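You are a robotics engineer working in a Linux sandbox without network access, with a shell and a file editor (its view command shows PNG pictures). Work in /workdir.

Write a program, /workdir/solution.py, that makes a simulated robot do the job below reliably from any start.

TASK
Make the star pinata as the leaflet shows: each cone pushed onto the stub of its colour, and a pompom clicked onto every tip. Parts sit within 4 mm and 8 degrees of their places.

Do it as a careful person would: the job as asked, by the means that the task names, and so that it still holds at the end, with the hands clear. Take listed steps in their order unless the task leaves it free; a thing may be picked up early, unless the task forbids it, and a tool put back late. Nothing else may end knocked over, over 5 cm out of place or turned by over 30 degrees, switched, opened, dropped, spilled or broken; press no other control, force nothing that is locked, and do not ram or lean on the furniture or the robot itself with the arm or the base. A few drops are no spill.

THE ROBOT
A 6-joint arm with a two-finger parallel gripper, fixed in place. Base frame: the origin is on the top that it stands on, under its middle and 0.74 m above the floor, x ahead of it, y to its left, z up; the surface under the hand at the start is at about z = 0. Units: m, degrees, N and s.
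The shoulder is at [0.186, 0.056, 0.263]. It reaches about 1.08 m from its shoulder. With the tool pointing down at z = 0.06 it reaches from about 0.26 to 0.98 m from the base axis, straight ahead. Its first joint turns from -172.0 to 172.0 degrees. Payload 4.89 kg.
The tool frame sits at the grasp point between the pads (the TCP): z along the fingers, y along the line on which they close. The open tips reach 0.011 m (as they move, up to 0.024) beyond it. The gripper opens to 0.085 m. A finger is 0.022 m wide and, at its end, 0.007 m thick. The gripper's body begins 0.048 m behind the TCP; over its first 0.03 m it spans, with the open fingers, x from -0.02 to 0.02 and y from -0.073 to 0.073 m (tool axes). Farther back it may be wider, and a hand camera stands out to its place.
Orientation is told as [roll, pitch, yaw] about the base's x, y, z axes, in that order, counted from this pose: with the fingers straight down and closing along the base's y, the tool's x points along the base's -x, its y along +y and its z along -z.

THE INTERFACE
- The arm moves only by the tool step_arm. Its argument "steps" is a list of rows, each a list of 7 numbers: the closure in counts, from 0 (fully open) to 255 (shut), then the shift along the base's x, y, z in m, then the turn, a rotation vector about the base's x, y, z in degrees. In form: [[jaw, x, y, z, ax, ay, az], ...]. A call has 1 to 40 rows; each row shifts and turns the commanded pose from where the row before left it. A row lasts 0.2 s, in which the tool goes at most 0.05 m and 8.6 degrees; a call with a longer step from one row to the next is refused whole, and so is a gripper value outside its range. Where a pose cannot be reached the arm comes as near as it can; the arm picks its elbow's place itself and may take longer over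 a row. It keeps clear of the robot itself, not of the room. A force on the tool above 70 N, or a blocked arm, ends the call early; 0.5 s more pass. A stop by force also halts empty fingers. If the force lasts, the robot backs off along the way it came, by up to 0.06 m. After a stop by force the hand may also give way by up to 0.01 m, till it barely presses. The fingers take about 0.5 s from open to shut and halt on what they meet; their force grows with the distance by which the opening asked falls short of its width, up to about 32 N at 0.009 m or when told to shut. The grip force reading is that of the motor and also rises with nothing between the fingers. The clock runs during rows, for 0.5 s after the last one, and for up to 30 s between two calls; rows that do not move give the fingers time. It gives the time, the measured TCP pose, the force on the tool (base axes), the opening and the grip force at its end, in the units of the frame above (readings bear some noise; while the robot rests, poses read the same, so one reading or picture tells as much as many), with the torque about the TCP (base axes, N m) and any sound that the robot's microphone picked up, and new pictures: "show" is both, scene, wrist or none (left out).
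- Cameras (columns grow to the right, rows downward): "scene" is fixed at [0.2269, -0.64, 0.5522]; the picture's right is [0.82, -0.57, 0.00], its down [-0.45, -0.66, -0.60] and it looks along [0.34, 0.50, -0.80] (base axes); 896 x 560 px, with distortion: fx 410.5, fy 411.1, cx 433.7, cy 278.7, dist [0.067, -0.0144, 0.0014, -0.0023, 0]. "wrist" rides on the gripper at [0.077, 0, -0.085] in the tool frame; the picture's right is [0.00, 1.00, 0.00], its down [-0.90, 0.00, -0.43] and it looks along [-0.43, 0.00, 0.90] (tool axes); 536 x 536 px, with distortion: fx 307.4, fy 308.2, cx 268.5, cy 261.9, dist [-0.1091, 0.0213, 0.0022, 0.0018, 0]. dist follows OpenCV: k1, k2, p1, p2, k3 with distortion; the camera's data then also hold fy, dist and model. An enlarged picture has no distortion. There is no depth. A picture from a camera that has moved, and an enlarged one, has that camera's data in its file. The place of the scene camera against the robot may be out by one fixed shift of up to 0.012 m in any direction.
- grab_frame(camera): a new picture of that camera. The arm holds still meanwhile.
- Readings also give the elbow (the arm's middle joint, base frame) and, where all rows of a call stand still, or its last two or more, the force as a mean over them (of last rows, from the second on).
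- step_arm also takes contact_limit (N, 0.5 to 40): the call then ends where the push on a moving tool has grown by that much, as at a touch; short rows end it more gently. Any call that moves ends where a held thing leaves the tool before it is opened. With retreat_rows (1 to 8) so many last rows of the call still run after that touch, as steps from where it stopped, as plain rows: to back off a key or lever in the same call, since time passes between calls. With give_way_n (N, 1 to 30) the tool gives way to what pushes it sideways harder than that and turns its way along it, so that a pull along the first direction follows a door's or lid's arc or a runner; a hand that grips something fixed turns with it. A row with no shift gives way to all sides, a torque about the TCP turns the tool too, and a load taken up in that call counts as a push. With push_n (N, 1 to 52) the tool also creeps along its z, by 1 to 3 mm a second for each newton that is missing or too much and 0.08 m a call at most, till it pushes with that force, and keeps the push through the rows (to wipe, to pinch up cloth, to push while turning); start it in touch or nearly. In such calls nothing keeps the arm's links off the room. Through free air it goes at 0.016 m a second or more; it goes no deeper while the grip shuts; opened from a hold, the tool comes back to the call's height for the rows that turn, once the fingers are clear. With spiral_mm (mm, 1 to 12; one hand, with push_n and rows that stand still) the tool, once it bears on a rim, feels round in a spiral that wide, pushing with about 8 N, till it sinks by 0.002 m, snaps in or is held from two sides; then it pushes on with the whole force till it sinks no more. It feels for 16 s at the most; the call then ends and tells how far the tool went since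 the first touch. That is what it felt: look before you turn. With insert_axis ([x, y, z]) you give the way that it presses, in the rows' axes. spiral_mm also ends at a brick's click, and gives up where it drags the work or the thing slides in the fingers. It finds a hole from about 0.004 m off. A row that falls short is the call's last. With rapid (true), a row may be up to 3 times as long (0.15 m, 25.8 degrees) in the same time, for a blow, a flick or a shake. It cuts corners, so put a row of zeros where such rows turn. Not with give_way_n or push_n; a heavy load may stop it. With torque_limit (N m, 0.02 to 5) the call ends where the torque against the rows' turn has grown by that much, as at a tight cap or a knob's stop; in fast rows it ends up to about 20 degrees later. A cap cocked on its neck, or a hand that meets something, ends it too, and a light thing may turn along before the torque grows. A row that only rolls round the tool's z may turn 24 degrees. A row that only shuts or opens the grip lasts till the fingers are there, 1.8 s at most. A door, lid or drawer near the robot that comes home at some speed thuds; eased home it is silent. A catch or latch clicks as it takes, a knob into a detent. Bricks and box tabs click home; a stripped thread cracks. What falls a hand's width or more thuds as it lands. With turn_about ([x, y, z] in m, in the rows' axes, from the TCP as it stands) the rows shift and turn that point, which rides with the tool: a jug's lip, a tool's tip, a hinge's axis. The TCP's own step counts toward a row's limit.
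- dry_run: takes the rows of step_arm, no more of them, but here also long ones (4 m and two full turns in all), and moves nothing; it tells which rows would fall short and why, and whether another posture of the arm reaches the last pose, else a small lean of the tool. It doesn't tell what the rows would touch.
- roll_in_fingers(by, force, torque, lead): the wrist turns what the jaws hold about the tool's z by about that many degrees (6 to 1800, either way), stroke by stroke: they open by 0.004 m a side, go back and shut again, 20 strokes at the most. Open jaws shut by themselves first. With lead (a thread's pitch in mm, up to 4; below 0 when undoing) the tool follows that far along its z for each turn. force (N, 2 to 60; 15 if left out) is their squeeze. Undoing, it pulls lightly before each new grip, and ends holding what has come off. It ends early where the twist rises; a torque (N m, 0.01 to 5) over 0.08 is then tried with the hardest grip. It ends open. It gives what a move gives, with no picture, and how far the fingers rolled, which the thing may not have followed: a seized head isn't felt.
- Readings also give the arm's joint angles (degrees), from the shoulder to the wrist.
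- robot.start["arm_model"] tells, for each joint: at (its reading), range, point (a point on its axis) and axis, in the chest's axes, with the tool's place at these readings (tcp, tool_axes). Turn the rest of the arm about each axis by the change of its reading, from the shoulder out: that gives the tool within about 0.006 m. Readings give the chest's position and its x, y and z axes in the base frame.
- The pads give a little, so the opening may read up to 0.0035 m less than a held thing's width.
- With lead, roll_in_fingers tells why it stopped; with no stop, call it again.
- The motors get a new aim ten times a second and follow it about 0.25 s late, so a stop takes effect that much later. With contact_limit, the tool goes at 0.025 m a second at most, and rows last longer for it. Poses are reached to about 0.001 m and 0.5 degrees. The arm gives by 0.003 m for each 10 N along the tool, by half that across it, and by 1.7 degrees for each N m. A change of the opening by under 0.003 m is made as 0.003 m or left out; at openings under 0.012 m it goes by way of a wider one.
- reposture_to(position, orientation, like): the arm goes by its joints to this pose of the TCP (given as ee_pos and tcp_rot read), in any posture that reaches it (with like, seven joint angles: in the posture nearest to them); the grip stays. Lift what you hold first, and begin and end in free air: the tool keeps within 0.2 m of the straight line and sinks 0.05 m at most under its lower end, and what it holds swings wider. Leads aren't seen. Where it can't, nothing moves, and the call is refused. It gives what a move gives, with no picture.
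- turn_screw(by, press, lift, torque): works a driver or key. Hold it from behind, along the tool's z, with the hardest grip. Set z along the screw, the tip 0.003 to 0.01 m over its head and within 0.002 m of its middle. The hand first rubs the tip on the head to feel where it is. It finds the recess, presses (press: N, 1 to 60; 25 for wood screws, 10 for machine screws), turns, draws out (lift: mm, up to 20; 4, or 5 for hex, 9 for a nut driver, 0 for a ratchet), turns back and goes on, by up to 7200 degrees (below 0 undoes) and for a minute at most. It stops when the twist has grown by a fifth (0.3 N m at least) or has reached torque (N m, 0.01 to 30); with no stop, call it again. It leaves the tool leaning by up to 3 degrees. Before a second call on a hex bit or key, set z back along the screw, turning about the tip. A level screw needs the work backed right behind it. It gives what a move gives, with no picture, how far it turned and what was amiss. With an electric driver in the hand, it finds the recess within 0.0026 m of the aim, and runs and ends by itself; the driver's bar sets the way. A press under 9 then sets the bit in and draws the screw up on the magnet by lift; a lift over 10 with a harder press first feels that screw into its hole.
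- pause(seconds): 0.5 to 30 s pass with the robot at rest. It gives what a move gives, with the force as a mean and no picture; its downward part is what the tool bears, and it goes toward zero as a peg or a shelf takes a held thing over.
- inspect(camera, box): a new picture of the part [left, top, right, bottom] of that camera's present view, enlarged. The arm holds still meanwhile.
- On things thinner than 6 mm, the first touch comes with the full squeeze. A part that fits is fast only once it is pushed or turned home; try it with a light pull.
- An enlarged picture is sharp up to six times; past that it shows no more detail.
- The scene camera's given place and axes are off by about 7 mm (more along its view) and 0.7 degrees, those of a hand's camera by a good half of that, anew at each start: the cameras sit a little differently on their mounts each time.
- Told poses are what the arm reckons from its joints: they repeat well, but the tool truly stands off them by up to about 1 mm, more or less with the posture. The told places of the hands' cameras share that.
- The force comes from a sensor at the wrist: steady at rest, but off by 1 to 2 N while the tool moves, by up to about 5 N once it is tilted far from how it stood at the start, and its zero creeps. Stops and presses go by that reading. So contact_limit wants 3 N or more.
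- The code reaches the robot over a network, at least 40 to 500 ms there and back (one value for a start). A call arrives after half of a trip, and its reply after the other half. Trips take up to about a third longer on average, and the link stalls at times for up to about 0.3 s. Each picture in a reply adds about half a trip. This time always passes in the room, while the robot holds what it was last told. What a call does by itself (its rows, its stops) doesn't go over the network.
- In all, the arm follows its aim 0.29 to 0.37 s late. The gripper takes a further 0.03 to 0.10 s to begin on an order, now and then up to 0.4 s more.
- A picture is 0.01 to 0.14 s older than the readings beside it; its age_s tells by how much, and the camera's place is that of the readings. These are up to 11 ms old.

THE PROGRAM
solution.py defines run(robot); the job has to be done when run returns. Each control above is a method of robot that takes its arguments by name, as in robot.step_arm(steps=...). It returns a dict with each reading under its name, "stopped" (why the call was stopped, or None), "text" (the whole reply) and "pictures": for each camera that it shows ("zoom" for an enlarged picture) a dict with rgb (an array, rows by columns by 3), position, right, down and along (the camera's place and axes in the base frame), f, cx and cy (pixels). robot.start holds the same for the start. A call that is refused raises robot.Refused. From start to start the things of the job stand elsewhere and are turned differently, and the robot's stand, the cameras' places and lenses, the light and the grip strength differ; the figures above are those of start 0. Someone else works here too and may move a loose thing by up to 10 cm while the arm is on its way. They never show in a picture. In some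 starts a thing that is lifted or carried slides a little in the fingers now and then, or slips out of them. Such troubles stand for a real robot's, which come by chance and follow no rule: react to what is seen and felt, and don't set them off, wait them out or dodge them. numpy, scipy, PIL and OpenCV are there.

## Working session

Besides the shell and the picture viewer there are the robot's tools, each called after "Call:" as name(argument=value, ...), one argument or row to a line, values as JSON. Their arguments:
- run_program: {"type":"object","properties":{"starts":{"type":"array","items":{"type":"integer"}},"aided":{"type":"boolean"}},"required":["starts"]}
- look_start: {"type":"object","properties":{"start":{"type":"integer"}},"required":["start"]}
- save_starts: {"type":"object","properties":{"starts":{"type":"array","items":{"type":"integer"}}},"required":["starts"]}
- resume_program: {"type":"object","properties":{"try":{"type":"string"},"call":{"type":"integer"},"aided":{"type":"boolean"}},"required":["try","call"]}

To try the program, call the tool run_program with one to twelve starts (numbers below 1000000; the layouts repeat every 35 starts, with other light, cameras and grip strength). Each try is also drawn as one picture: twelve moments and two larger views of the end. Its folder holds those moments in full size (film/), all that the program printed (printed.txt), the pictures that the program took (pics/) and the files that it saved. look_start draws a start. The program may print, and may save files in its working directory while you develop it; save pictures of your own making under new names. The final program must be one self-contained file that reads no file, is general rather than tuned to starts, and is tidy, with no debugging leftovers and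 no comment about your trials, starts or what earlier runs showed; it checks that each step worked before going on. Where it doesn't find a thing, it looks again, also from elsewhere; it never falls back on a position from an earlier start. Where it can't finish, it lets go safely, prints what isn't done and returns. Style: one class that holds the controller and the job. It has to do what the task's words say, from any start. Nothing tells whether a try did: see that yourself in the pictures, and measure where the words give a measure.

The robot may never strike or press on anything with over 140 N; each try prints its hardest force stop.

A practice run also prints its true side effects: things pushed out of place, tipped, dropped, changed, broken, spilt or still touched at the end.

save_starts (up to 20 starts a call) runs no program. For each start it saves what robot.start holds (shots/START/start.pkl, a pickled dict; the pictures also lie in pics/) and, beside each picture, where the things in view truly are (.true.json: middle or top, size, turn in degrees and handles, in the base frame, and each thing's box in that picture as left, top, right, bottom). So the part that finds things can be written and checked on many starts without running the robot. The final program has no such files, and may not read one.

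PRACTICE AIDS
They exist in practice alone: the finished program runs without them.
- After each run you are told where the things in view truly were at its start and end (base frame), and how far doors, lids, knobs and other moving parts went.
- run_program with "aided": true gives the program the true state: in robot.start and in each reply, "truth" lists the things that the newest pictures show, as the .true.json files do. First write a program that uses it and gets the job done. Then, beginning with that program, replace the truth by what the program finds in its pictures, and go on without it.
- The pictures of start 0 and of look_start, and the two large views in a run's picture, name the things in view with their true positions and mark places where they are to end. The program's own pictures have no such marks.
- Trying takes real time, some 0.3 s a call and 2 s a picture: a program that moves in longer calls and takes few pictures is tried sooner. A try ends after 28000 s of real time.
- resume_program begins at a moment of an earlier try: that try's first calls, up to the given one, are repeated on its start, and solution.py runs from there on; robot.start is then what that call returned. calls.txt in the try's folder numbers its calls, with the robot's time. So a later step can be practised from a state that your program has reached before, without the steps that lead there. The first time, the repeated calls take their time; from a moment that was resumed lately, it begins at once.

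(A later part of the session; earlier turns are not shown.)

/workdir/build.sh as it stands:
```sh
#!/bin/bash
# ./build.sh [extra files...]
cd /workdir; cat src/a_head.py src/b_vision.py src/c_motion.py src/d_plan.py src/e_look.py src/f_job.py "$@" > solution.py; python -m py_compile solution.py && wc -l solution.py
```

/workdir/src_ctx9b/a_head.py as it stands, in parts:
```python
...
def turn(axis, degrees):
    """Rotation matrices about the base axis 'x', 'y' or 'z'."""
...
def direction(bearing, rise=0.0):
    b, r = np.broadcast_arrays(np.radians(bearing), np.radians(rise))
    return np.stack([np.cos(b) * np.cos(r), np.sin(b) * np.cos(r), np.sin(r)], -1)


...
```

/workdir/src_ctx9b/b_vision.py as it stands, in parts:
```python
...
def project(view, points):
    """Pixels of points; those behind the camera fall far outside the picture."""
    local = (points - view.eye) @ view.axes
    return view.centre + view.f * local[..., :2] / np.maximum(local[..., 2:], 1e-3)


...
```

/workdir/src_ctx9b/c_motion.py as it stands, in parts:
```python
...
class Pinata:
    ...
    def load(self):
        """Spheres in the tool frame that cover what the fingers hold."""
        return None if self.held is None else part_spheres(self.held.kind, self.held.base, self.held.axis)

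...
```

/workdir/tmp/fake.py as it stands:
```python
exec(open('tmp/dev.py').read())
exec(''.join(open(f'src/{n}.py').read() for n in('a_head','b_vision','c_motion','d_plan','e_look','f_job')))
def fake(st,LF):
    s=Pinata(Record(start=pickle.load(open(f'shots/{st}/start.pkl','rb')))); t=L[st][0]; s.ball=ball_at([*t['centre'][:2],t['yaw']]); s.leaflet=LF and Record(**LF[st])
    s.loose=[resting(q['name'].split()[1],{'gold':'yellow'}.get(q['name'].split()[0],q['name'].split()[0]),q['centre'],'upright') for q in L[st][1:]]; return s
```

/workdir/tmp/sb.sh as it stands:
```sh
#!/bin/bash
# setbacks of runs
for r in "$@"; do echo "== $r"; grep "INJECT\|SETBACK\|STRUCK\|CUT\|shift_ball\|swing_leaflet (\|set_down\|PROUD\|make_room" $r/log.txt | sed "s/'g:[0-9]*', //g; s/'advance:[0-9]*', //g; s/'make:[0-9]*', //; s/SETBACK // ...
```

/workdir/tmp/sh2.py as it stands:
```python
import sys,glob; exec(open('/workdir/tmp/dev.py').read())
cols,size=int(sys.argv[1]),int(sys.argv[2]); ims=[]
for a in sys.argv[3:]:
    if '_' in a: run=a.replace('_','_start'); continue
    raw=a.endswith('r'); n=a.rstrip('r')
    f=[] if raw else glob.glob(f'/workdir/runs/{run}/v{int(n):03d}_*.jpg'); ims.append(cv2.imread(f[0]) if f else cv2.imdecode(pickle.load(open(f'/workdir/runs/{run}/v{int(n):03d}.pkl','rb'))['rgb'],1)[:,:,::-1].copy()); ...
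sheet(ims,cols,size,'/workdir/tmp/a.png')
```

Call:
resume_program(
  try="049_start80",
  call=859,
)

```text
start 80: the program ran to its end; ended at 1763 s after 247 calls; force stops 0; side effects: none; picture: runs/050_start80/film.png
truly, at the start (base frame, m): pinata ball middle [0.767, -0.249, 0.092], turned -164.0 degrees; red cone middle [1.055, -0.17, 0.05], turned 78.0 degrees; yellow cone middle [0.477, -0.183, 0.05], turned 144.0 degrees; blue cone middle [0.585, -0.262, 0.05], turned 4.0 degrees; orange cone middle [0.284, -0.493, 0.05], turned -40.0 degrees; green cone middle [0.604, -0.176, 0.05], turned -143.0 degrees; purple cone middle [0.257, -0.228, 0.05], turned 73.0 degrees; pink cone middle [1.053, -0.318, 0.05], turned -34.0 degrees; gold rosette middle [0.309, -0.396, 0.005], turned -51.0 degrees; white pompom middle [0.566, -0.413, 0.013], turned 55.0 degrees; white pompom middle [0.093, -0.428, 0.013], turned -176.0 degrees; white pompom middle [0.509, -0.448, 0.013], turned 49.0 degrees; white pompom middle [0.669, -0.403, 0.013], turned 139.0 degrees; white pompom middle [0.629, -0.512, 0.013], turned -28.0 degrees; white pompom middle [0.958, -0.375, 0.013], turned 137.0 degrees; white pompom middle [0.75, -0.371, 0.013], turned -21.0 degrees
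truly, at the end (base frame, m): pinata ball middle [0.602, -0.31, 0.092], turned -173.0 degrees; red cone middle [0.497, -0.322, 0.117], turned -87.0 degrees; yellow cone middle [0.561, -0.408, 0.117], turned -19.0 degrees; blue cone middle [0.665, -0.394, 0.117], turned 5.0 degrees; orange cone middle [0.706, -0.296, 0.117], turned 108.0 degrees; green cone middle [0.644, -0.214, 0.117], turned 146.0 degrees; purple cone middle [0.539, -0.226, 0.117], turned 43.0 degrees; pink cone middle [0.602, -0.311, 0.213], turned -24.0 degrees; gold rosette middle [0.602, -0.311, 0.159], turned -21.0 degrees; white pompom middle [0.757, -0.289, 0.124], turned 84.0 degrees; white pompom middle [0.446, -0.327, 0.123], turned -83.0 degrees; white pompom middle [0.602, -0.311, 0.264], turned 59.0 degrees; white pompom middle [0.695, -0.435, 0.125], turned 39.0 degrees; white pompom middle [0.509, -0.185, 0.124], turned 31.0 degrees; white pompom middle [0.543, -0.456, 0.123], turned -20.0 degrees; white pompom middle [0.665, -0.167, 0.124], turned 147.0 degrees
fitted 15 clicked 7 setbacks 0 pics 191 cpu 13
```

```bash
cd /workdir && grep "examine" runs/050_start80/log.txt; python tmp/sh2.py 4 300 050_80 $(grep examine runs/050_start80/log.txt | awk '{print $3}')
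```

```text
[1382]   examine 149 [514.6, -330.8] upright 0
[1485]   examine 160 [956.0, -376.3] upright 0
[1580]   examine 171 [565.0, -412.7] upright 0
[1681]   examine 182 [667.5, -403.2] upright 0
```

View /workdir/tmp/a.png

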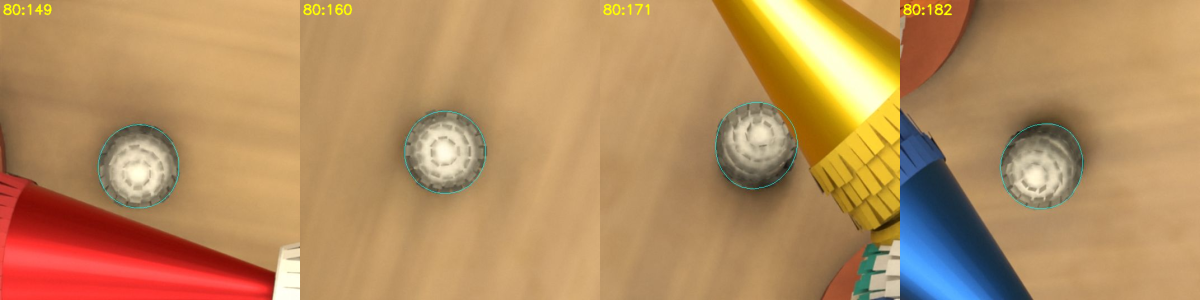

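```bash
cd /workdir; cp -r src src_ctx10a
```

```text
(no output)
```

Call:
run_program(
  starts=[58,61,62,64,66,67,69],
)

```text
start 58: the program ran to its end; ended at 1610 s after 1007 calls; force stops 0; side effects: none; picture: runs/051_start58/film.png
truly, at the start (base frame, m): pinata ball middle [0.59, -0.503, 0.092], turned 4.0 degrees; red cone middle [0.825, -0.29, 0.05], turned 11.0 degrees; yellow cone middle [0.314, -0.489, 0.05], turned -130.0 degrees; blue cone middle [0.899, -0.251, 0.05], turned 116.0 degrees; orange cone middle [0.15, -0.35, 0.05], turned 96.0 degrees; green cone middle [0.718, -0.283, 0.05], turned 85.0 degrees; purple cone middle [0.437, -0.215, 0.05], turned 133.0 degrees; pink cone middle [0.697, -0.209, 0.05], turned 76.0 degrees; gold rosette middle [0.583, -0.337, 0.005], turned 51.0 degrees; white pompom middle [0.336, -0.403, 0.013], turned 57.0 degrees; white pompom middle [0.184, -0.477, 0.013], turned -156.0 degrees; white pompom middle [0.489, -0.305, 0.013], turned -120.0 degrees; white pompom middle [0.546, -0.207, 0.013], turned 146.0 degrees; white pompom middle [0.666, -0.374, 0.013], turned 136.0 degrees; white pompom middle [0.902, -0.417, 0.013], turned 31.0 degrees; white pompom middle [0.721, -0.485, 0.013], turned -175.0 degrees
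truly, at the end (base frame, m): pinata ball middle [0.529, -0.442, 0.092], turned -15.0 degrees; red cone middle [0.631, -0.47, 0.117], turned -101.0 degrees; yellow cone middle [0.603, -0.367, 0.117], turned 146.0 degrees; blue cone middle [0.502, -0.341, 0.117], turned -173.0 degrees; orange cone middle [0.428, -0.415, 0.118], turned -123.0 degrees; green cone middle [0.455, -0.516, 0.117], turned 163.0 degrees; purple cone middle [0.557, -0.544, 0.117], turned 15.0 degrees; pink cone middle [0.529, -0.442, 0.213], turned 48.0 degrees; gold rosette middle [0.529, -0.442, 0.159], turned 142.0 degrees; white pompom middle [0.529, -0.442, 0.264], turned 29.0 degrees; white pompom middle [0.489, -0.291, 0.125], turned -153.0 degrees; white pompom middle [0.638, -0.33, 0.123], turned -49.0 degrees; white pompom middle [0.681, -0.483, 0.123], turned -95.0 degrees; white pompom middle [0.418, -0.552, 0.125], turned 138.0 degrees; white pompom middle [0.379, -0.402, 0.125], turned -102.0 degrees; white pompom middle [0.571, -0.593, 0.124], turned -114.0 degrees
fitted 15 clicked 7 setbacks 1 pics 176 cpu 52

start 61: the program ran to its end; ended at 1747 s after 996 calls; force stops 0; side effects: none; picture: runs/051_start61/film.png
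truly, at the start (base frame, m): pinata ball middle [0.512, -0.437, 0.092], turned 72.0 degrees; red cone middle [0.7, -0.206, 0.05], turned -66.0 degrees; yellow cone middle [0.491, -0.265, 0.05], turned -2.0 degrees; blue cone middle [0.791, -0.48, 0.05], turned -111.0 degrees; orange cone middle [0.272, -0.369, 0.05], turned 88.0 degrees; green cone middle [0.65, -0.315, 0.05], turned -48.0 degrees; purple cone middle [0.286, -0.238, 0.05], turned -13.0 degrees; pink cone middle [0.693, -0.487, 0.05], turned 5.0 degrees; gold rosette middle [0.357, -0.345, 0.005], turned 163.0 degrees; white pompom middle [0.261, -0.308, 0.013], turned 1.0 degrees; white pompom middle [0.173, -0.366, 0.013], turned -55.0 degrees; white pompom middle [0.198, -0.458, 0.013], turned -88.0 degrees; white pompom middle [0.728, -0.367, 0.013], turned 55.0 degrees; white pompom middle [0.597, -0.249, 0.013], turned 21.0 degrees; white pompom middle [0.778, -0.311, 0.013], turned 29.0 degrees; white pompom middle [0.909, -0.203, 0.013], turned -140.0 degrees
truly, at the end (base frame, m): pinata ball middle [0.496, -0.436, 0.092], turned 54.0 degrees; red cone middle [0.557, -0.351, 0.117], turned -32.0 degrees; yellow cone middle [0.453, -0.34, 0.117], turned -144.0 degrees; blue cone middle [0.391, -0.426, 0.117], turned 95.0 degrees; orange cone middle [0.433, -0.521, 0.117], turned 156.0 degrees; green cone middle [0.539, -0.532, 0.117], turned 24.0 degrees; purple cone middle [0.6, -0.449, 0.117], turned 101.0 degrees; pink cone middle [0.495, -0.436, 0.213], turned -3.0 degrees; gold rosette middle [0.495, -0.436, 0.159], turned 174.0 degrees; white pompom middle [0.495, -0.436, 0.264], turned -27.0 degrees; white pompom middle [0.561, -0.579, 0.123], turned -154.0 degrees; white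 pompom middle [0.651, -0.455, 0.124], turned -116.0 degrees; white pompom middle [0.432, -0.293, 0.123], turned -141.0 degrees; white pompom middle [0.34, -0.422, 0.124], turned -112.0 degrees; white pompom middle [0.586, -0.308, 0.124], turned 153.0 degrees; white pompom middle [0.403, -0.563, 0.123], turned 148.0 degrees
fitted 15 clicked 7 setbacks 0 pics 167 cpu 50

start 62: the program ran to its end; ended at 1679 s after 963 calls; force stops 0; side effects: none; picture: runs/051_start62/film.png
truly, at the start (base frame, m): pinata ball middle [0.473, -0.537, 0.092], turned -63.0 degrees; red cone middle [0.244, -0.307, 0.05], turned 166.0 degrees; yellow cone middle [0.278, -0.482, 0.05], turned -3.0 degrees; blue cone middle [0.339, -0.186, 0.05], turned -86.0 degrees; orange cone middle [0.484, -0.808, 0.05], turned 114.0 degrees; green cone middle [0.358, 0.005, 0.05], turned 11.0 degrees; purple cone middle [0.306, -0.553, 0.05], turned -65.0 degrees; pink cone middle [0.484, -0.177, 0.05], turned -126.0 degrees; gold rosette middle [0.319, -0.786, 0.005], turned -149.0 degrees; white pompom middle [0.223, -0.854, 0.013], turned -118.0 degrees; white pompom middle [0.367, -0.882, 0.013], turned 111.0 degrees; white pompom middle [0.255, -0.661, 0.013], turned 99.0 degrees; white pompom middle [0.523, -0.317, 0.013], turned -21.0 degrees; white pompom middle [0.379, -0.375, 0.013], turned -75.0 degrees; white pompom middle [0.264, -0.093, 0.013], turned 174.0 degrees; white pompom middle [0.279, -0.408, 0.013], turned -77.0 degrees
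truly, at the end (base frame, m): pinata ball middle [0.474, -0.494, 0.092], turned -83.0 degrees; red cone middle [0.488, -0.598, 0.117], turned -148.0 degrees; yellow cone middle [0.571, -0.534, 0.117], turned -114.0 degrees; blue cone middle [0.558, -0.431, 0.117], turned 116.0 degrees; orange cone middle [0.461, -0.389, 0.117], turned -173.0 degrees; green cone middle [0.377, -0.453, 0.117], turned -93.0 degrees; purple cone middle [0.39, -0.557, 0.117], turned -37.0 degrees; pink cone middle [0.475, -0.494, 0.213], turned -147.0 degrees; gold rosette middle [0.475, -0.494, 0.159], turned -130.0 degrees; white pompom middle [0.454, -0.338, 0.123], turned -178.0 degrees; white pompom middle [0.475, -0.494, 0.264], turned 121.0 degrees; white pompom middle [0.6, -0.4, 0.124], turned -45.0 degrees; white pompom middle [0.348, -0.587, 0.124], turned -49.0 degrees; white pompom middle [0.33, -0.433, 0.124], turned -120.0 degrees; white pompom middle [0.618, -0.554, 0.125], turned 60.0 degrees; white pompom middle [0.494, -0.649, 0.125], turned 9.0 degrees
fitted 15 clicked 7 setbacks 0 pics 167 cpu 54

start 64: the program ran to its end; ended at 1679 s after 985 calls; force stops 0; side effects: none; picture: runs/051_start64/film.png
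truly, at the start (base frame, m): pinata ball middle [0.329, -0.52, 0.092], turned 94.0 degrees; red cone middle [0.542, -0.284, 0.05], turned -171.0 degrees; yellow cone middle [0.525, -0.573, 0.05], turned 148.0 degrees; blue cone middle [0.288, -0.35, 0.05], turned -148.0 degrees; orange cone middle [0.445, -0.67, 0.05], turned 101.0 degrees; green cone middle [0.265, -0.226, 0.05], turned -130.0 degrees; purple cone middle [0.212, -0.488, 0.05], turned 78.0 degrees; pink cone middle [0.344, -0.031, 0.05], turned -166.0 degrees; gold rosette middle [0.207, -0.665, 0.005], turned 179.0 degrees; white pompom middle [0.343, -0.796, 0.013], turned -96.0 degrees; white pompom middle [0.503, -0.475, 0.013], turned 31.0 degrees; white pompom middle [0.358, -0.686, 0.013], turned 63.0 degrees; white pompom middle [0.452, -0.144, 0.013], turned -165.0 degrees; white pompom middle [0.325, -0.249, 0.013], turned -77.0 degrees; white pompom middle [0.281, -0.006, 0.013], turned -67.0 degrees; white pompom middle [0.46, 0.104, 0.013], turned 93.0 degrees
truly, at the end (base frame, m): pinata ball middle [0.353, -0.497, 0.092], turned 125.0 degrees; red cone middle [0.293, -0.411, 0.117], turned 72.0 degrees; yellow cone middle [0.248, -0.506, 0.117], turned 98.0 degrees; blue cone middle [0.308, -0.593, 0.117], turned -158.0 degrees; orange cone middle [0.412, -0.584, 0.117], turned 32.0 degrees; green cone middle [0.458, -0.49, 0.117], turned 90.0 degrees; purple cone middle [0.397, -0.402, 0.117], turned 15.0 degrees; pink cone middle [0.352, -0.497, 0.213], turned -167.0 degrees; gold rosette middle [0.352, -0.498, 0.159], turned -160.0 degrees; white pompom middle [0.419, -0.355, 0.124], turned -29.0 degrees; white pompom middle [0.197, -0.51, 0.124], turned -76.0 degrees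; white pompom middle [0.352, -0.497, 0.264], turned 63.0 degrees; white pompom middle [0.287, -0.639, 0.123], turned 167.0 degrees; white pompom middle [0.509, -0.487, 0.123], turned 94.0 degrees; white pompom middle [0.263, -0.369, 0.124], turned 29.0 degrees; white pompom middle [0.441, -0.626, 0.125], turned -145.0 degrees
fitted 15 clicked 7 setbacks 0 pics 171 cpu 95

start 66: the program ran to its end; ended at 1358 s after 939 calls; force stops 0; side effects: none; picture: runs/051_start66/film.png
truly, at the start (base frame, m): pinata ball middle [0.454, -0.274, 0.092], turned -163.0 degrees; red cone middle [0.961, -0.411, 0.05], turned 30.0 degrees; yellow cone middle [0.308, -0.338, 0.05], turned 160.0 degrees; blue cone middle [0.824, -0.391, 0.05], turned -149.0 degrees; orange cone middle [0.068, -0.452, 0.05], turned -163.0 degrees; green cone middle [0.806, -0.47, 0.05], turned 76.0 degrees; purple cone middle [0.488, -0.461, 0.05], turned 64.0 degrees; pink cone middle [0.604, -0.387, 0.05], turned -59.0 degrees; gold rosette middle [0.156, -0.245, 0.005], turned -174.0 degrees; white pompom middle [0.198, -0.413, 0.013], turned -92.0 degrees; white pompom middle [0.06, -0.363, 0.013], turned -145.0 degrees; white pompom middle [0.277, -0.404, 0.013], turned -152.0 degrees; white pompom middle [0.664, -0.46, 0.013], turned 35.0 degrees; white pompom middle [0.425, -0.545, 0.013], turned 129.0 degrees; white pompom middle [0.849, -0.548, 0.013], turned -103.0 degrees; white pompom middle [0.596, -0.449, 0.013], turned -7.0 degrees
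truly, at the end (base frame, m): pinata ball middle [0.437, -0.364, 0.092], turned 178.0 degrees; red cone middle [0.332, -0.359, 0.117], turned -140.0 degrees; yellow cone middle [0.38, -0.453, 0.117], turned -17.0 degrees; blue cone middle [0.486, -0.457, 0.117], turned 119.0 degrees; orange cone middle [0.542, -0.369, 0.117], turned 77.0 degrees; green cone middle [0.494, -0.276, 0.117], turned 137.0 degrees; purple cone middle [0.388, -0.271, 0.117], turned 55.0 degrees; pink cone middle [0.437, -0.364, 0.213], turned -68.0 degrees; gold rosette middle [0.437, -0.364, 0.159], turned -142.0 degrees; white pompom middle [0.364, -0.226, 0.125], turned -78.0 degrees; white pompom middle [0.28, -0.355, 0.123], turned -140.0 degrees; white pompom middle [0.593, -0.371, 0.124], turned 101.0 degrees; white pompom middle [0.437, -0.364, 0.264], turned 27.0 degrees; white pompom middle [0.523, -0.233, 0.124], turned 146.0 degrees; white pompom middle [0.51, -0.503, 0.123], turned -154.0 degrees; white pompom middle [0.351, -0.495, 0.123], turned 141.0 degrees
fitted 15 clicked 7 setbacks 1 pics 170 cpu 81

start 67: the program ran to its end; ended at 1406 s after 1044 calls; force stops 0; side effects: none; picture: runs/051_start67/film.png
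truly, at the start (base frame, m): pinata ball middle [0.333, -0.355, 0.092], turned -165.0 degrees; red cone middle [0.664, -0.472, 0.05], turned -147.0 degrees; yellow cone middle [0.469, -0.184, 0.05], turned -89.0 degrees; blue cone middle [0.604, -0.133, 0.05], turned 175.0 degrees; orange cone middle [0.468, -0.326, 0.05], turned -106.0 degrees; green cone middle [0.907, -0.128, 0.05], turned 104.0 degrees; purple cone middle [0.549, -0.319, 0.05], turned 132.0 degrees; pink cone middle [0.775, -0.237, 0.05], turned -16.0 degrees; gold rosette middle [0.269, -0.145, 0.005], turned -164.0 degrees; white pompom middle [0.133, -0.418, 0.013], turned -81.0 degrees; white pompom middle [0.526, -0.476, 0.013], turned 154.0 degrees; white pompom middle [0.462, -0.429, 0.013], turned 47.0 degrees; white pompom middle [0.597, -0.247, 0.013], turned -103.0 degrees; white pompom middle [0.84, -0.467, 0.013], turned 110.0 degrees; white pompom middle [0.682, -0.222, 0.013], turned -123.0 degrees; white pompom middle [0.858, -0.406, 0.013], turned -107.0 degrees
truly, at the end (base frame, m): pinata ball middle [0.34, -0.362, 0.092], turned 172.0 degrees; red cone middle [0.235, -0.349, 0.117], turned -93.0 degrees; yellow cone middle [0.275, -0.446, 0.117], turned -34.0 degrees; blue cone middle [0.38, -0.459, 0.117], turned 21.0 degrees; orange cone middle [0.444, -0.377, 0.117], turned 78.0 degrees; green cone middle [0.405, -0.28, 0.117], turned 132.0 degrees; purple cone middle [0.301, -0.264, 0.117], turned 158.0 degrees; pink cone middle [0.34, -0.363, 0.213], turned -52.0 degrees; gold rosette middle [0.34, -0.363, 0.159], turned 99.0 degrees; white pompom middle [0.4, -0.507, 0.125], turned -178.0 degrees; white pompom middle [0.34, -0.363, 0.264], turned 147.0 degrees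; white pompom middle [0.184, -0.343, 0.124], turned -27.0 degrees; white pompom middle [0.283, -0.216, 0.124], turned -136.0 degrees; white pompom middle [0.243, -0.486, 0.123], turned -39.0 degrees; white pompom middle [0.437, -0.24, 0.124], turned 152.0 degrees; white pompom middle [0.495, -0.385, 0.124], turned -110.0 degrees
fitted 15 clicked 7 setbacks 1 pics 183 cpu 73

start 69: the program ran to its end; ended at 1479 s after 1012 calls; force stops 0; side effects: none; picture: runs/051_start69/film.png
truly, at the start (base frame, m): pinata ball middle [0.59, -0.382, 0.092], turned -125.0 degrees; red cone middle [0.66, -0.137, 0.05], turned 81.0 degrees; yellow cone middle [0.04, -0.314, 0.05], turned -47.0 degrees; blue cone middle [0.838, -0.023, 0.05], turned 156.0 degrees; orange cone middle [0.281, -0.296, 0.05], turned -35.0 degrees; green cone middle [0.822, -0.264, 0.05], turned -8.0 degrees; purple cone middle [0.516, -0.216, 0.05], turned 61.0 degrees; pink cone middle [0.805, -0.47, 0.05], turned 161.0 degrees; gold rosette middle [0.43, -0.451, 0.005], turned -108.0 degrees; white pompom middle [0.186, -0.291, 0.013], turned -46.0 degrees; white pompom middle [0.449, -0.259, 0.013], turned 169.0 degrees; white pompom middle [0.279, -0.461, 0.013], turned -174.0 degrees; white pompom middle [0.813, -0.325, 0.013], turned -15.0 degrees; white pompom middle [0.735, -0.295, 0.013], turned 117.0 degrees; white pompom middle [0.687, -0.194, 0.013], turned 20.0 degrees; white pompom middle [1.009, -0.336, 0.013], turned -99.0 degrees
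truly, at the end (base frame, m): pinata ball middle [0.572, -0.391, 0.092], turned -124.0 degrees; red cone middle [0.514, -0.479, 0.117], turned 142.0 degrees; yellow cone middle [0.618, -0.486, 0.117], turned 173.0 degrees; blue cone middle [0.678, -0.399, 0.117], turned 82.0 degrees; orange cone middle [0.632, -0.305, 0.117], turned 147.0 degrees; green cone middle [0.526, -0.297, 0.117], turned -150.0 degrees; purple cone middle [0.468, -0.383, 0.117], turned 60.0 degrees; pink cone middle [0.573, -0.391, 0.213], turned 162.0 degrees; gold rosette middle [0.573, -0.391, 0.159], turned -97.0 degrees; white pompom middle [0.64, -0.532, 0.125], turned -151.0 degrees; white pompom middle [0.486, -0.522, 0.124], turned -14.0 degrees; white pompom middle [0.417, -0.379, 0.125], turned -82.0 degrees; white pompom middle [0.502, -0.251, 0.124], turned -156.0 degrees; white pompom middle [0.729, -0.403, 0.123], turned -103.0 degrees; white pompom middle [0.662, -0.263, 0.125], turned -180.0 degrees; white pompom middle [0.573, -0.391, 0.264], turned -98.0 degrees
fitted 15 clicked 7 setbacks 1 pics 176 cpu 52
```

```bash
cd /workdir; tmp/sb.sh runs/051_start* | grep -v "set_down\|CUT.*as much as was asked\|make_room cpu" | uniq -f1 -c; ls runs/051_start69 | grep -v "^v[0-9]\|^s[0-9]"; python - <<'E'
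import pickle,glob
f=sorted(glob.glob('/workdir/runs/048_start12/v*.pkl'))[-1]
d=pickle.load(open(f,'rb'))
for t in d['truth'][:4]: print(t)
E
```

```text
      1 == runs/051_start58
      1 [118] shift_ball (True, [589.5, -502.7], 4, 'to', [529.5, -442.7], 344, 17.8)
      1 [1223] the pompom is not where it was ['fetch:1892', 'pick:1570']
      1 == runs/051_start61
      1 [131] shift_ball (True, [512.8, -436.3], 72, 'to', [492.8, -436.3], 52, 17.8)
      1 == runs/051_start62
      1 [123] shift_ball (True, [473.5, -536.5], 297, 'to', [473.5, -496.5], 277, 17.8)
      1 == runs/051_start64
      1 [167] shift_ball (True, [329.1, -519.4], 94, 'to', [349.1, -499.4], 124, 17.8)
      1 == runs/051_start66
      1 [111] shift_ball (True, [454.2, -272.4], 198, 'to', [434.2, -372.4], 178, 17.8)
      1 [926] the pompom is not where it was ['fetch:1892', 'pick:1570']
      1 == runs/051_start67
      1 [91] the pictures of the ball disagree ['calibrate:1520']
      1 [183] shift_ball (True, [300.7, -313.6], 191, 'to', [340.7, -353.6], 171, 17.8)
      1 == runs/051_start69
      1 [160] shift_ball (True, [589.6, -381.7], 235, 'to', [569.6, -381.7], 235, 17.8)
      1 [1019] the pompom has not clicked ['click:1776']
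calls.txt
film
film.png
log.txt
pics
printed.txt
solution.py
t0.txt
{'name': 'pinata ball', 'centre': [0.525, -0.448, 0.092], 'size': [0.154, 0.143, 0.183], 'yaw': 97.0, 'tilt': 0, 'foot_top_z': [0.0, 0.183]}
{'name': 'red cone', 'centre': [0.512, -0.344, 0.117], 'size': [0.041, 0.041, 0.099], 'yaw': -170.0, 'tilt': 82, 'foot_top_z': [0.084, 0.15]}
{'name': 'yellow cone', 'centre': [0.428, -0.407, 0.117], 'size': [0.041, 0.041, 0.099], 'yaw': -125.0, 'tilt': 83, 'foot_top_z': [0.083, 0.151]}
{'name': 'blue cone', 'centre': [0.441, -0.512, 0.117], 'size': [0.041, 0.041, 0.099], 'yaw': -42.0, 'tilt': 82, 'foot_top_z': [0.082, 0.152]}
```

```bash
cd /workdir && cat > tmp/t_leaf_same.py <<'E'
import glob,pickle
exec(open('/workdir/tmp/fake.py').read())
ims=[]
for run in sorted(glob.glob('runs/051_start*'))[:6]+['runs/049_start57','runs/049_start80']:
    fs=sorted(glob.glob(run+'/v*_leaf.jpg'))
    last=pickle.load(open(sorted(glob.glob(run+'/v*.pkl'))[-1],'rb'))
    best=None
    for f in sorted(glob.glob(run+'/v*.pkl'))[5:60]:
        d=pickle.load(open(f,'rb')); lf=d['state']['leaflet'] or last['state']['leaflet']
        v=Record(**{k:d[k] for k in ('eye','axes','f','centre')})
        A=turn('z',lf['bearing']); up=A@direction(90,60)
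        C=np.array([lf['foot']+A[:,0]*x*.21+up*y*.297 for x,y in ((-1,1),(1,1),(1,0),(-1,0))])
        p=project(v,C)
        if p.min()<0 or p.max()>535: continue
        a=cv2.contourArea(p.astype(np.float32))
        if best is None or a>best[0]: best=(a,p,d)
    if best is None: continue
    rgb=cv2.imdecode(best[2]['rgb'],1)
    H=cv2.getPerspectiveTransform(best[1].astype(np.float32),np.float32([(0,0),(420,0),(420,297),(0,297)]))
    ims.append(cv2.warpPerspective(rgb,H,(420,297),flags=cv2.INTER_CUBIC)[:,:,::-1]); print(run,best[0])
ims+= [np.zeros_like(ims[0])]*(-len(ims)%3)
cv2.imwrite('tmp/a.png',np.vstack([np.hstack(ims[i:i+3]) for i in range(0,len(ims),3)]))
E
python tmp/t_leaf_same.py
```

```text
runs/051_start58 38700.61450661524
runs/051_start61 34147.144046845206
runs/051_start62 38147.7398288656
runs/051_start64 38457.68806110672
runs/051_start66 36979.09646952903
runs/051_start67 37469.49902013512
runs/049_start57 37496.42579924094
runs/049_start80 35545.87550264268
```

View /workdir/tmp/a.png

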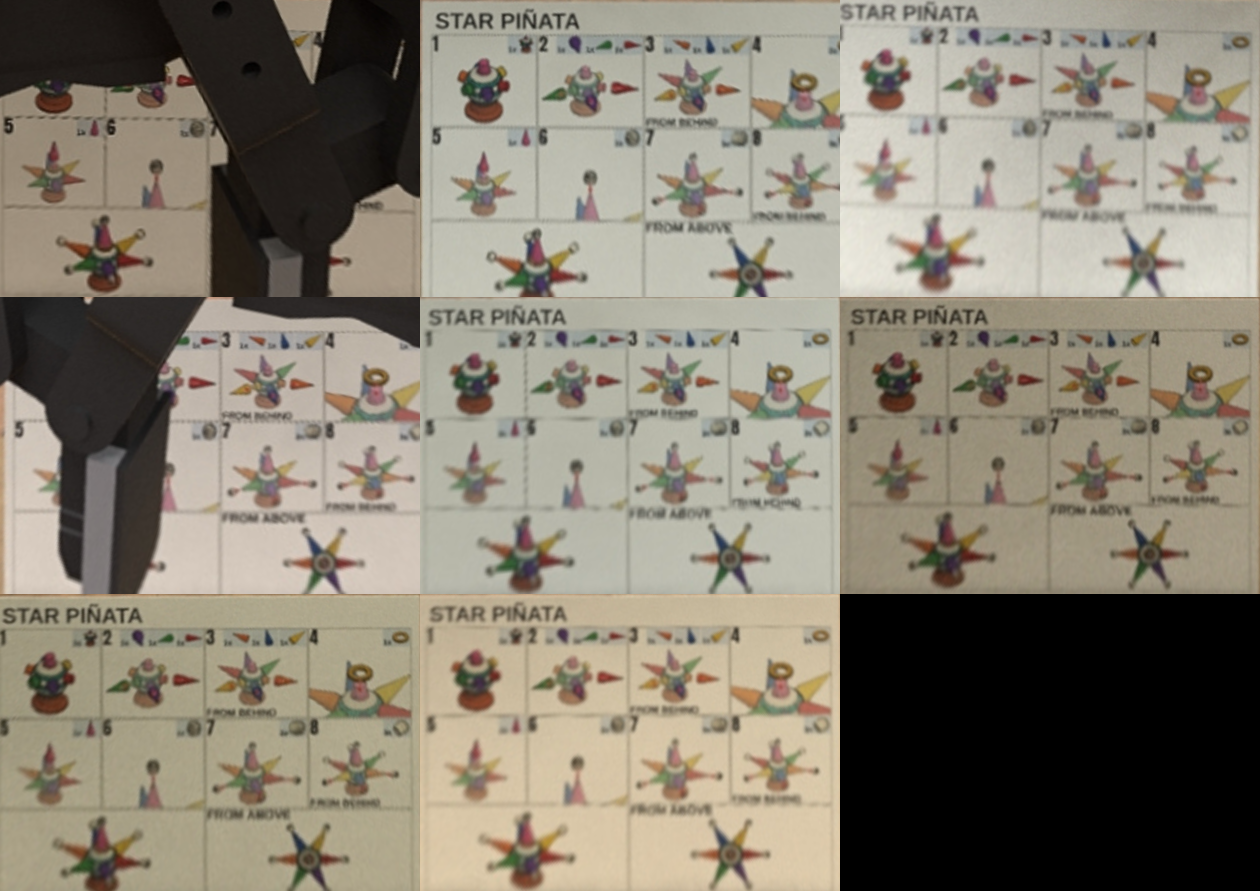

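```bash
cd /workdir && ./build.sh && cat > tmp/lint.py <<'E'
import ast,re,collections
src=open('/workdir/solution.py').read(); T=ast.parse(src)
top=set()
for n in T.body:
    if isinstance(n,(ast.FunctionDef,ast.ClassDef)): top.add(n.name)
    elif isinstance(n,ast.Assign): top|={x.id for t in n.targets for x in ast.walk(t) if isinstance(x,ast.Name)}
    elif isinstance(n,(ast.Import,ast.ImportFrom)): top|={(a.asname or a.name) for a in n.names}
loads=collections.Counter(x.id for x in ast.walk(T) if isinstance(x,ast.Name) and isinstance(x.ctx,ast.Load))
print('unused top',[t for t in top if not loads[t]])
aload=collections.Counter(x.attr for x in ast.walk(T) if isinstance(x,ast.Attribute) and isinstance(x.ctx,ast.Load))
astore={x.attr for x in ast.walk(T) if isinstance(x,ast.Attribute) and isinstance(x.ctx,ast.Store)}
astore|={k.arg for x in ast.walk(T) if isinstance(x,ast.Call) and getattr(x.func,'id','')=='Record' for k in x.keywords if k.arg}
print('attrs never read',[a for a in astore if not aload[a]])
for c in T.body:
    if isinstance(c,ast.ClassDef): print('unused methods',[m.name for m in c.body if isinstance(m,ast.FunctionDef) and not aload[m.name]])
fs=[f for n in T.body for f in ([n] if isinstance(n,ast.FunctionDef) else n.body if isinstance(n,ast.ClassDef) else []) if isinstance(f,ast.FunctionDef)]
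for f in fs:
    st={x.id for x in ast.walk(f) if isinstance(x,ast.Name) and isinstance(x.ctx,ast.Store)}|{x.arg for x in ast.walk(f) if isinstance(x,ast.arg)}
    ld={x.id for x in ast.walk(f) if isinstance(x,ast.Name) and isinstance(x.ctx,ast.Load)}
    if st-ld-{'_','self'}: print('unused local',f.name,st-ld-{'_','self'})
    if st&top: print('shadow',f.name,st&top)
print('no doc',[f.name for f in fs if not ast.get_docstring(f) and f.end_lineno-f.lineno>5])
print('long funcs',[(f.name,f.end_lineno-f.lineno+1) for f in fs if f.end_lineno-f.lineno>38])
L=src.split('\n'); print('long lines',[(i+1,len(l)) for i,l in enumerate(L) if len(l)>120])
E
python tmp/lint.py; grep -n "\.score\|\.share" solution.py | cut -c1-150
```

```text
1961 solution.py
unused top ['run']
attrs never read []
unused methods []
unused methods ['__init__']
shadow find_leaflet {'across'}
shadow clearance {'carried'}
shadow find_path {'joined'}
unused local advance {'views'}
no doc ['silhouette', '__init__']
long funcs [('clearance', 54), ('find_path', 68)]
long lines [(61, 121), (515, 122), (546, 121), (744, 124), (747, 121), (968, 121), (1182, 122), (1325, 122), (1364, 121), (1384, 126), (1430, 124), (1440, 123), (1500, 121), (1671, 122)]
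563:                if score > 0.3 and (best is None or best.score < 0.75):
566:                    part.score = (score + share) / 2 - 0.05 * (posture != "upright")
567:                    if (table > 0.3 and shown > 0.55 and part.score > (best.score if best else 0.6)
570:                if best and best.score >= 0.75:
639:    ball.share, ball.score = share, score[k, spot]
681:    found.share, found.score = share, best[0]
1306:                        options.append((merit - 0.002 * rank + 0.001 * part.score, stub, part, held))
1420:            if not same or part.score - part.range > max(old.score - old.range for old in same) - 0.1:
1473:        if not leaflet or leaflet.share < 0.45:
1498:        if not leaflet or leaflet.share < 0.35 - 0.05 * self.setbacks:
1639:        part.score, part.range = 0.0, 1.0
```

```bash
cd /workdir && cp solution.py tmp/sol_before_tidy.py && for n in 61 515 546 744 747 968 1182 1325 1364 1384 1430 1440 1500 1671; do sed -n "${n}p" solution.py; done; cat tmp/ed.py; cat tmp/fake.py | head -20; tail -12 tmp/ksim.py
```

```text
         "pompom": Record(open=0.04, shut=0.019, width=0.0235, bite=0.006, leans=(42, 52, 60, 31, 18, 75, 90, 120, 135)),
                part = resting(kind, colour, view.eye - ray * (view.eye[2] - 0.015) / min(ray[2], -0.1), posture, bearing)
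            room = cv2.GaussianBlur(cv2.distanceTransform((labels == label).astype(np.uint8), cv2.DIST_L2, 5), (0, 0), 1)
    np.add.at(rings, tuple(np.clip(np.rint(places[facing]).astype(int), 0, len(edges) - 1).T[::-1]), -tangents[facing] ** 2)
    match = cv2.GaussianBlur(np.roll(match, (span, span), (0, 1)), (0, 0), 0.00025 / pixel)[:2 * span + 1, :2 * span + 1]
                self.aim = (self.aim[0] + row[:3], Rotation.from_rotvec(row[3:], degrees=True).as_matrix() @ self.aim[1])
                 if (kind, stub) not in self.fitted or (kind == "pompom" and stub not in self.clicked)] for step in STEPS]
            blind = grow(cv2.undistort(np.full((size, size), 255, np.uint8), matrix, distortion, None, straight) < 255, 1)
        cost = np.abs(np.nan_to_num(q) - self.joints).sum(1) + 20 * t + self.random.normal(0, 15 * self.setbacks, len(q))
        return [piece("plate", None, PLATE_MIDDLE, np.eye(3))] + (plain(leaflet_pieces(self.leaflet)) if self.leaflet else [])
            known = np.array([part.base for part in self.loose] + [self.ball.centre if self.ball else self.tcp]) * (1, 1, 0)
                if views[-1].ball and not (self.ball and np.linalg.norm(views[-1].ball.centre - self.ball.centre) < 0.025):
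        self.leaflet, self.loose = leaflet, [part for part in self.loose if leaflet_distance(leaflet, part.base) > 0.005]
                                 (0.004, 0.003, 3.0 if self.held.kind == "pompom" else 0.7), (0.007, 0.004, 0.002, 0.001))
def sub(fn,a,b):
    fn='/workdir/src/'+fn+'.py'; s=open(fn).read(); assert s.count(a)==1,(fn,a,s.count(a)); open(fn,'w').write(s.replace(a,b))
def between(fn,a,b,new):
    fn='/workdir/src/'+fn+'.py'; s=open(fn).read(); assert s.count(a)==1,(fn,a,s.count(a)); i=s.index(a); j=s.index(b,i+len(a)) if b else len(s); open(fn,'w').write(s[:i]+new+s[j:])
exec(open('tmp/dev.py').read())
exec(''.join(open(f'src/{n}.py').read() for n in('a_head','b_vision','c_motion','d_plan','e_look','f_job')))
def fake(st,LF):
    s=Pinata(Record(start=pickle.load(open(f'shots/{st}/start.pkl','rb')))); t=L[st][0]; s.ball=ball_at([*t['centre'][:2],t['yaw']]); s.leaflet=LF and Record(**LF[st])
    s.loose=[resting(q['name'].split()[1],{'gold':'yellow'}.get(q['name'].split()[0],q['name'].split()[0]),q['centre'],'upright') for q in L[st][1:]]; return s
    _sb(e,*a)
    if 'not clicked' not in a[0] and 'otherwise' not in a[0]: CUR[0].ev('SB',a[0],[f.name for f in traceback.extract_stack()[-4:-1]])
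Setback.__init__=sbinit
def one(st,seed,kick):
    s=Sim(st,seed,kick); CUR[0]=s; t=time.process_time()
    try: s.make()
    except Exception: traceback.print_exc()
    ev=[e for e in s.events if e[1]!='pick']
    print(st,seed,'OK ' if not s.steps_left() else 'FAIL','cpu %.0f slow %.0f t %.0f'%(time.process_time()-t,s.slow,s.robot.t),list(dict.fromkeys(map(str,ev)))[:11] if not s.steps_left() else s.events[-30:],len(ev),flush=True); return s
if __name__=='__main__':
    kick=float(sys.argv[1]); seed=int(sys.argv[2])
    for st in map(int,sys.argv[3:]): one(st,seed,kick)
```

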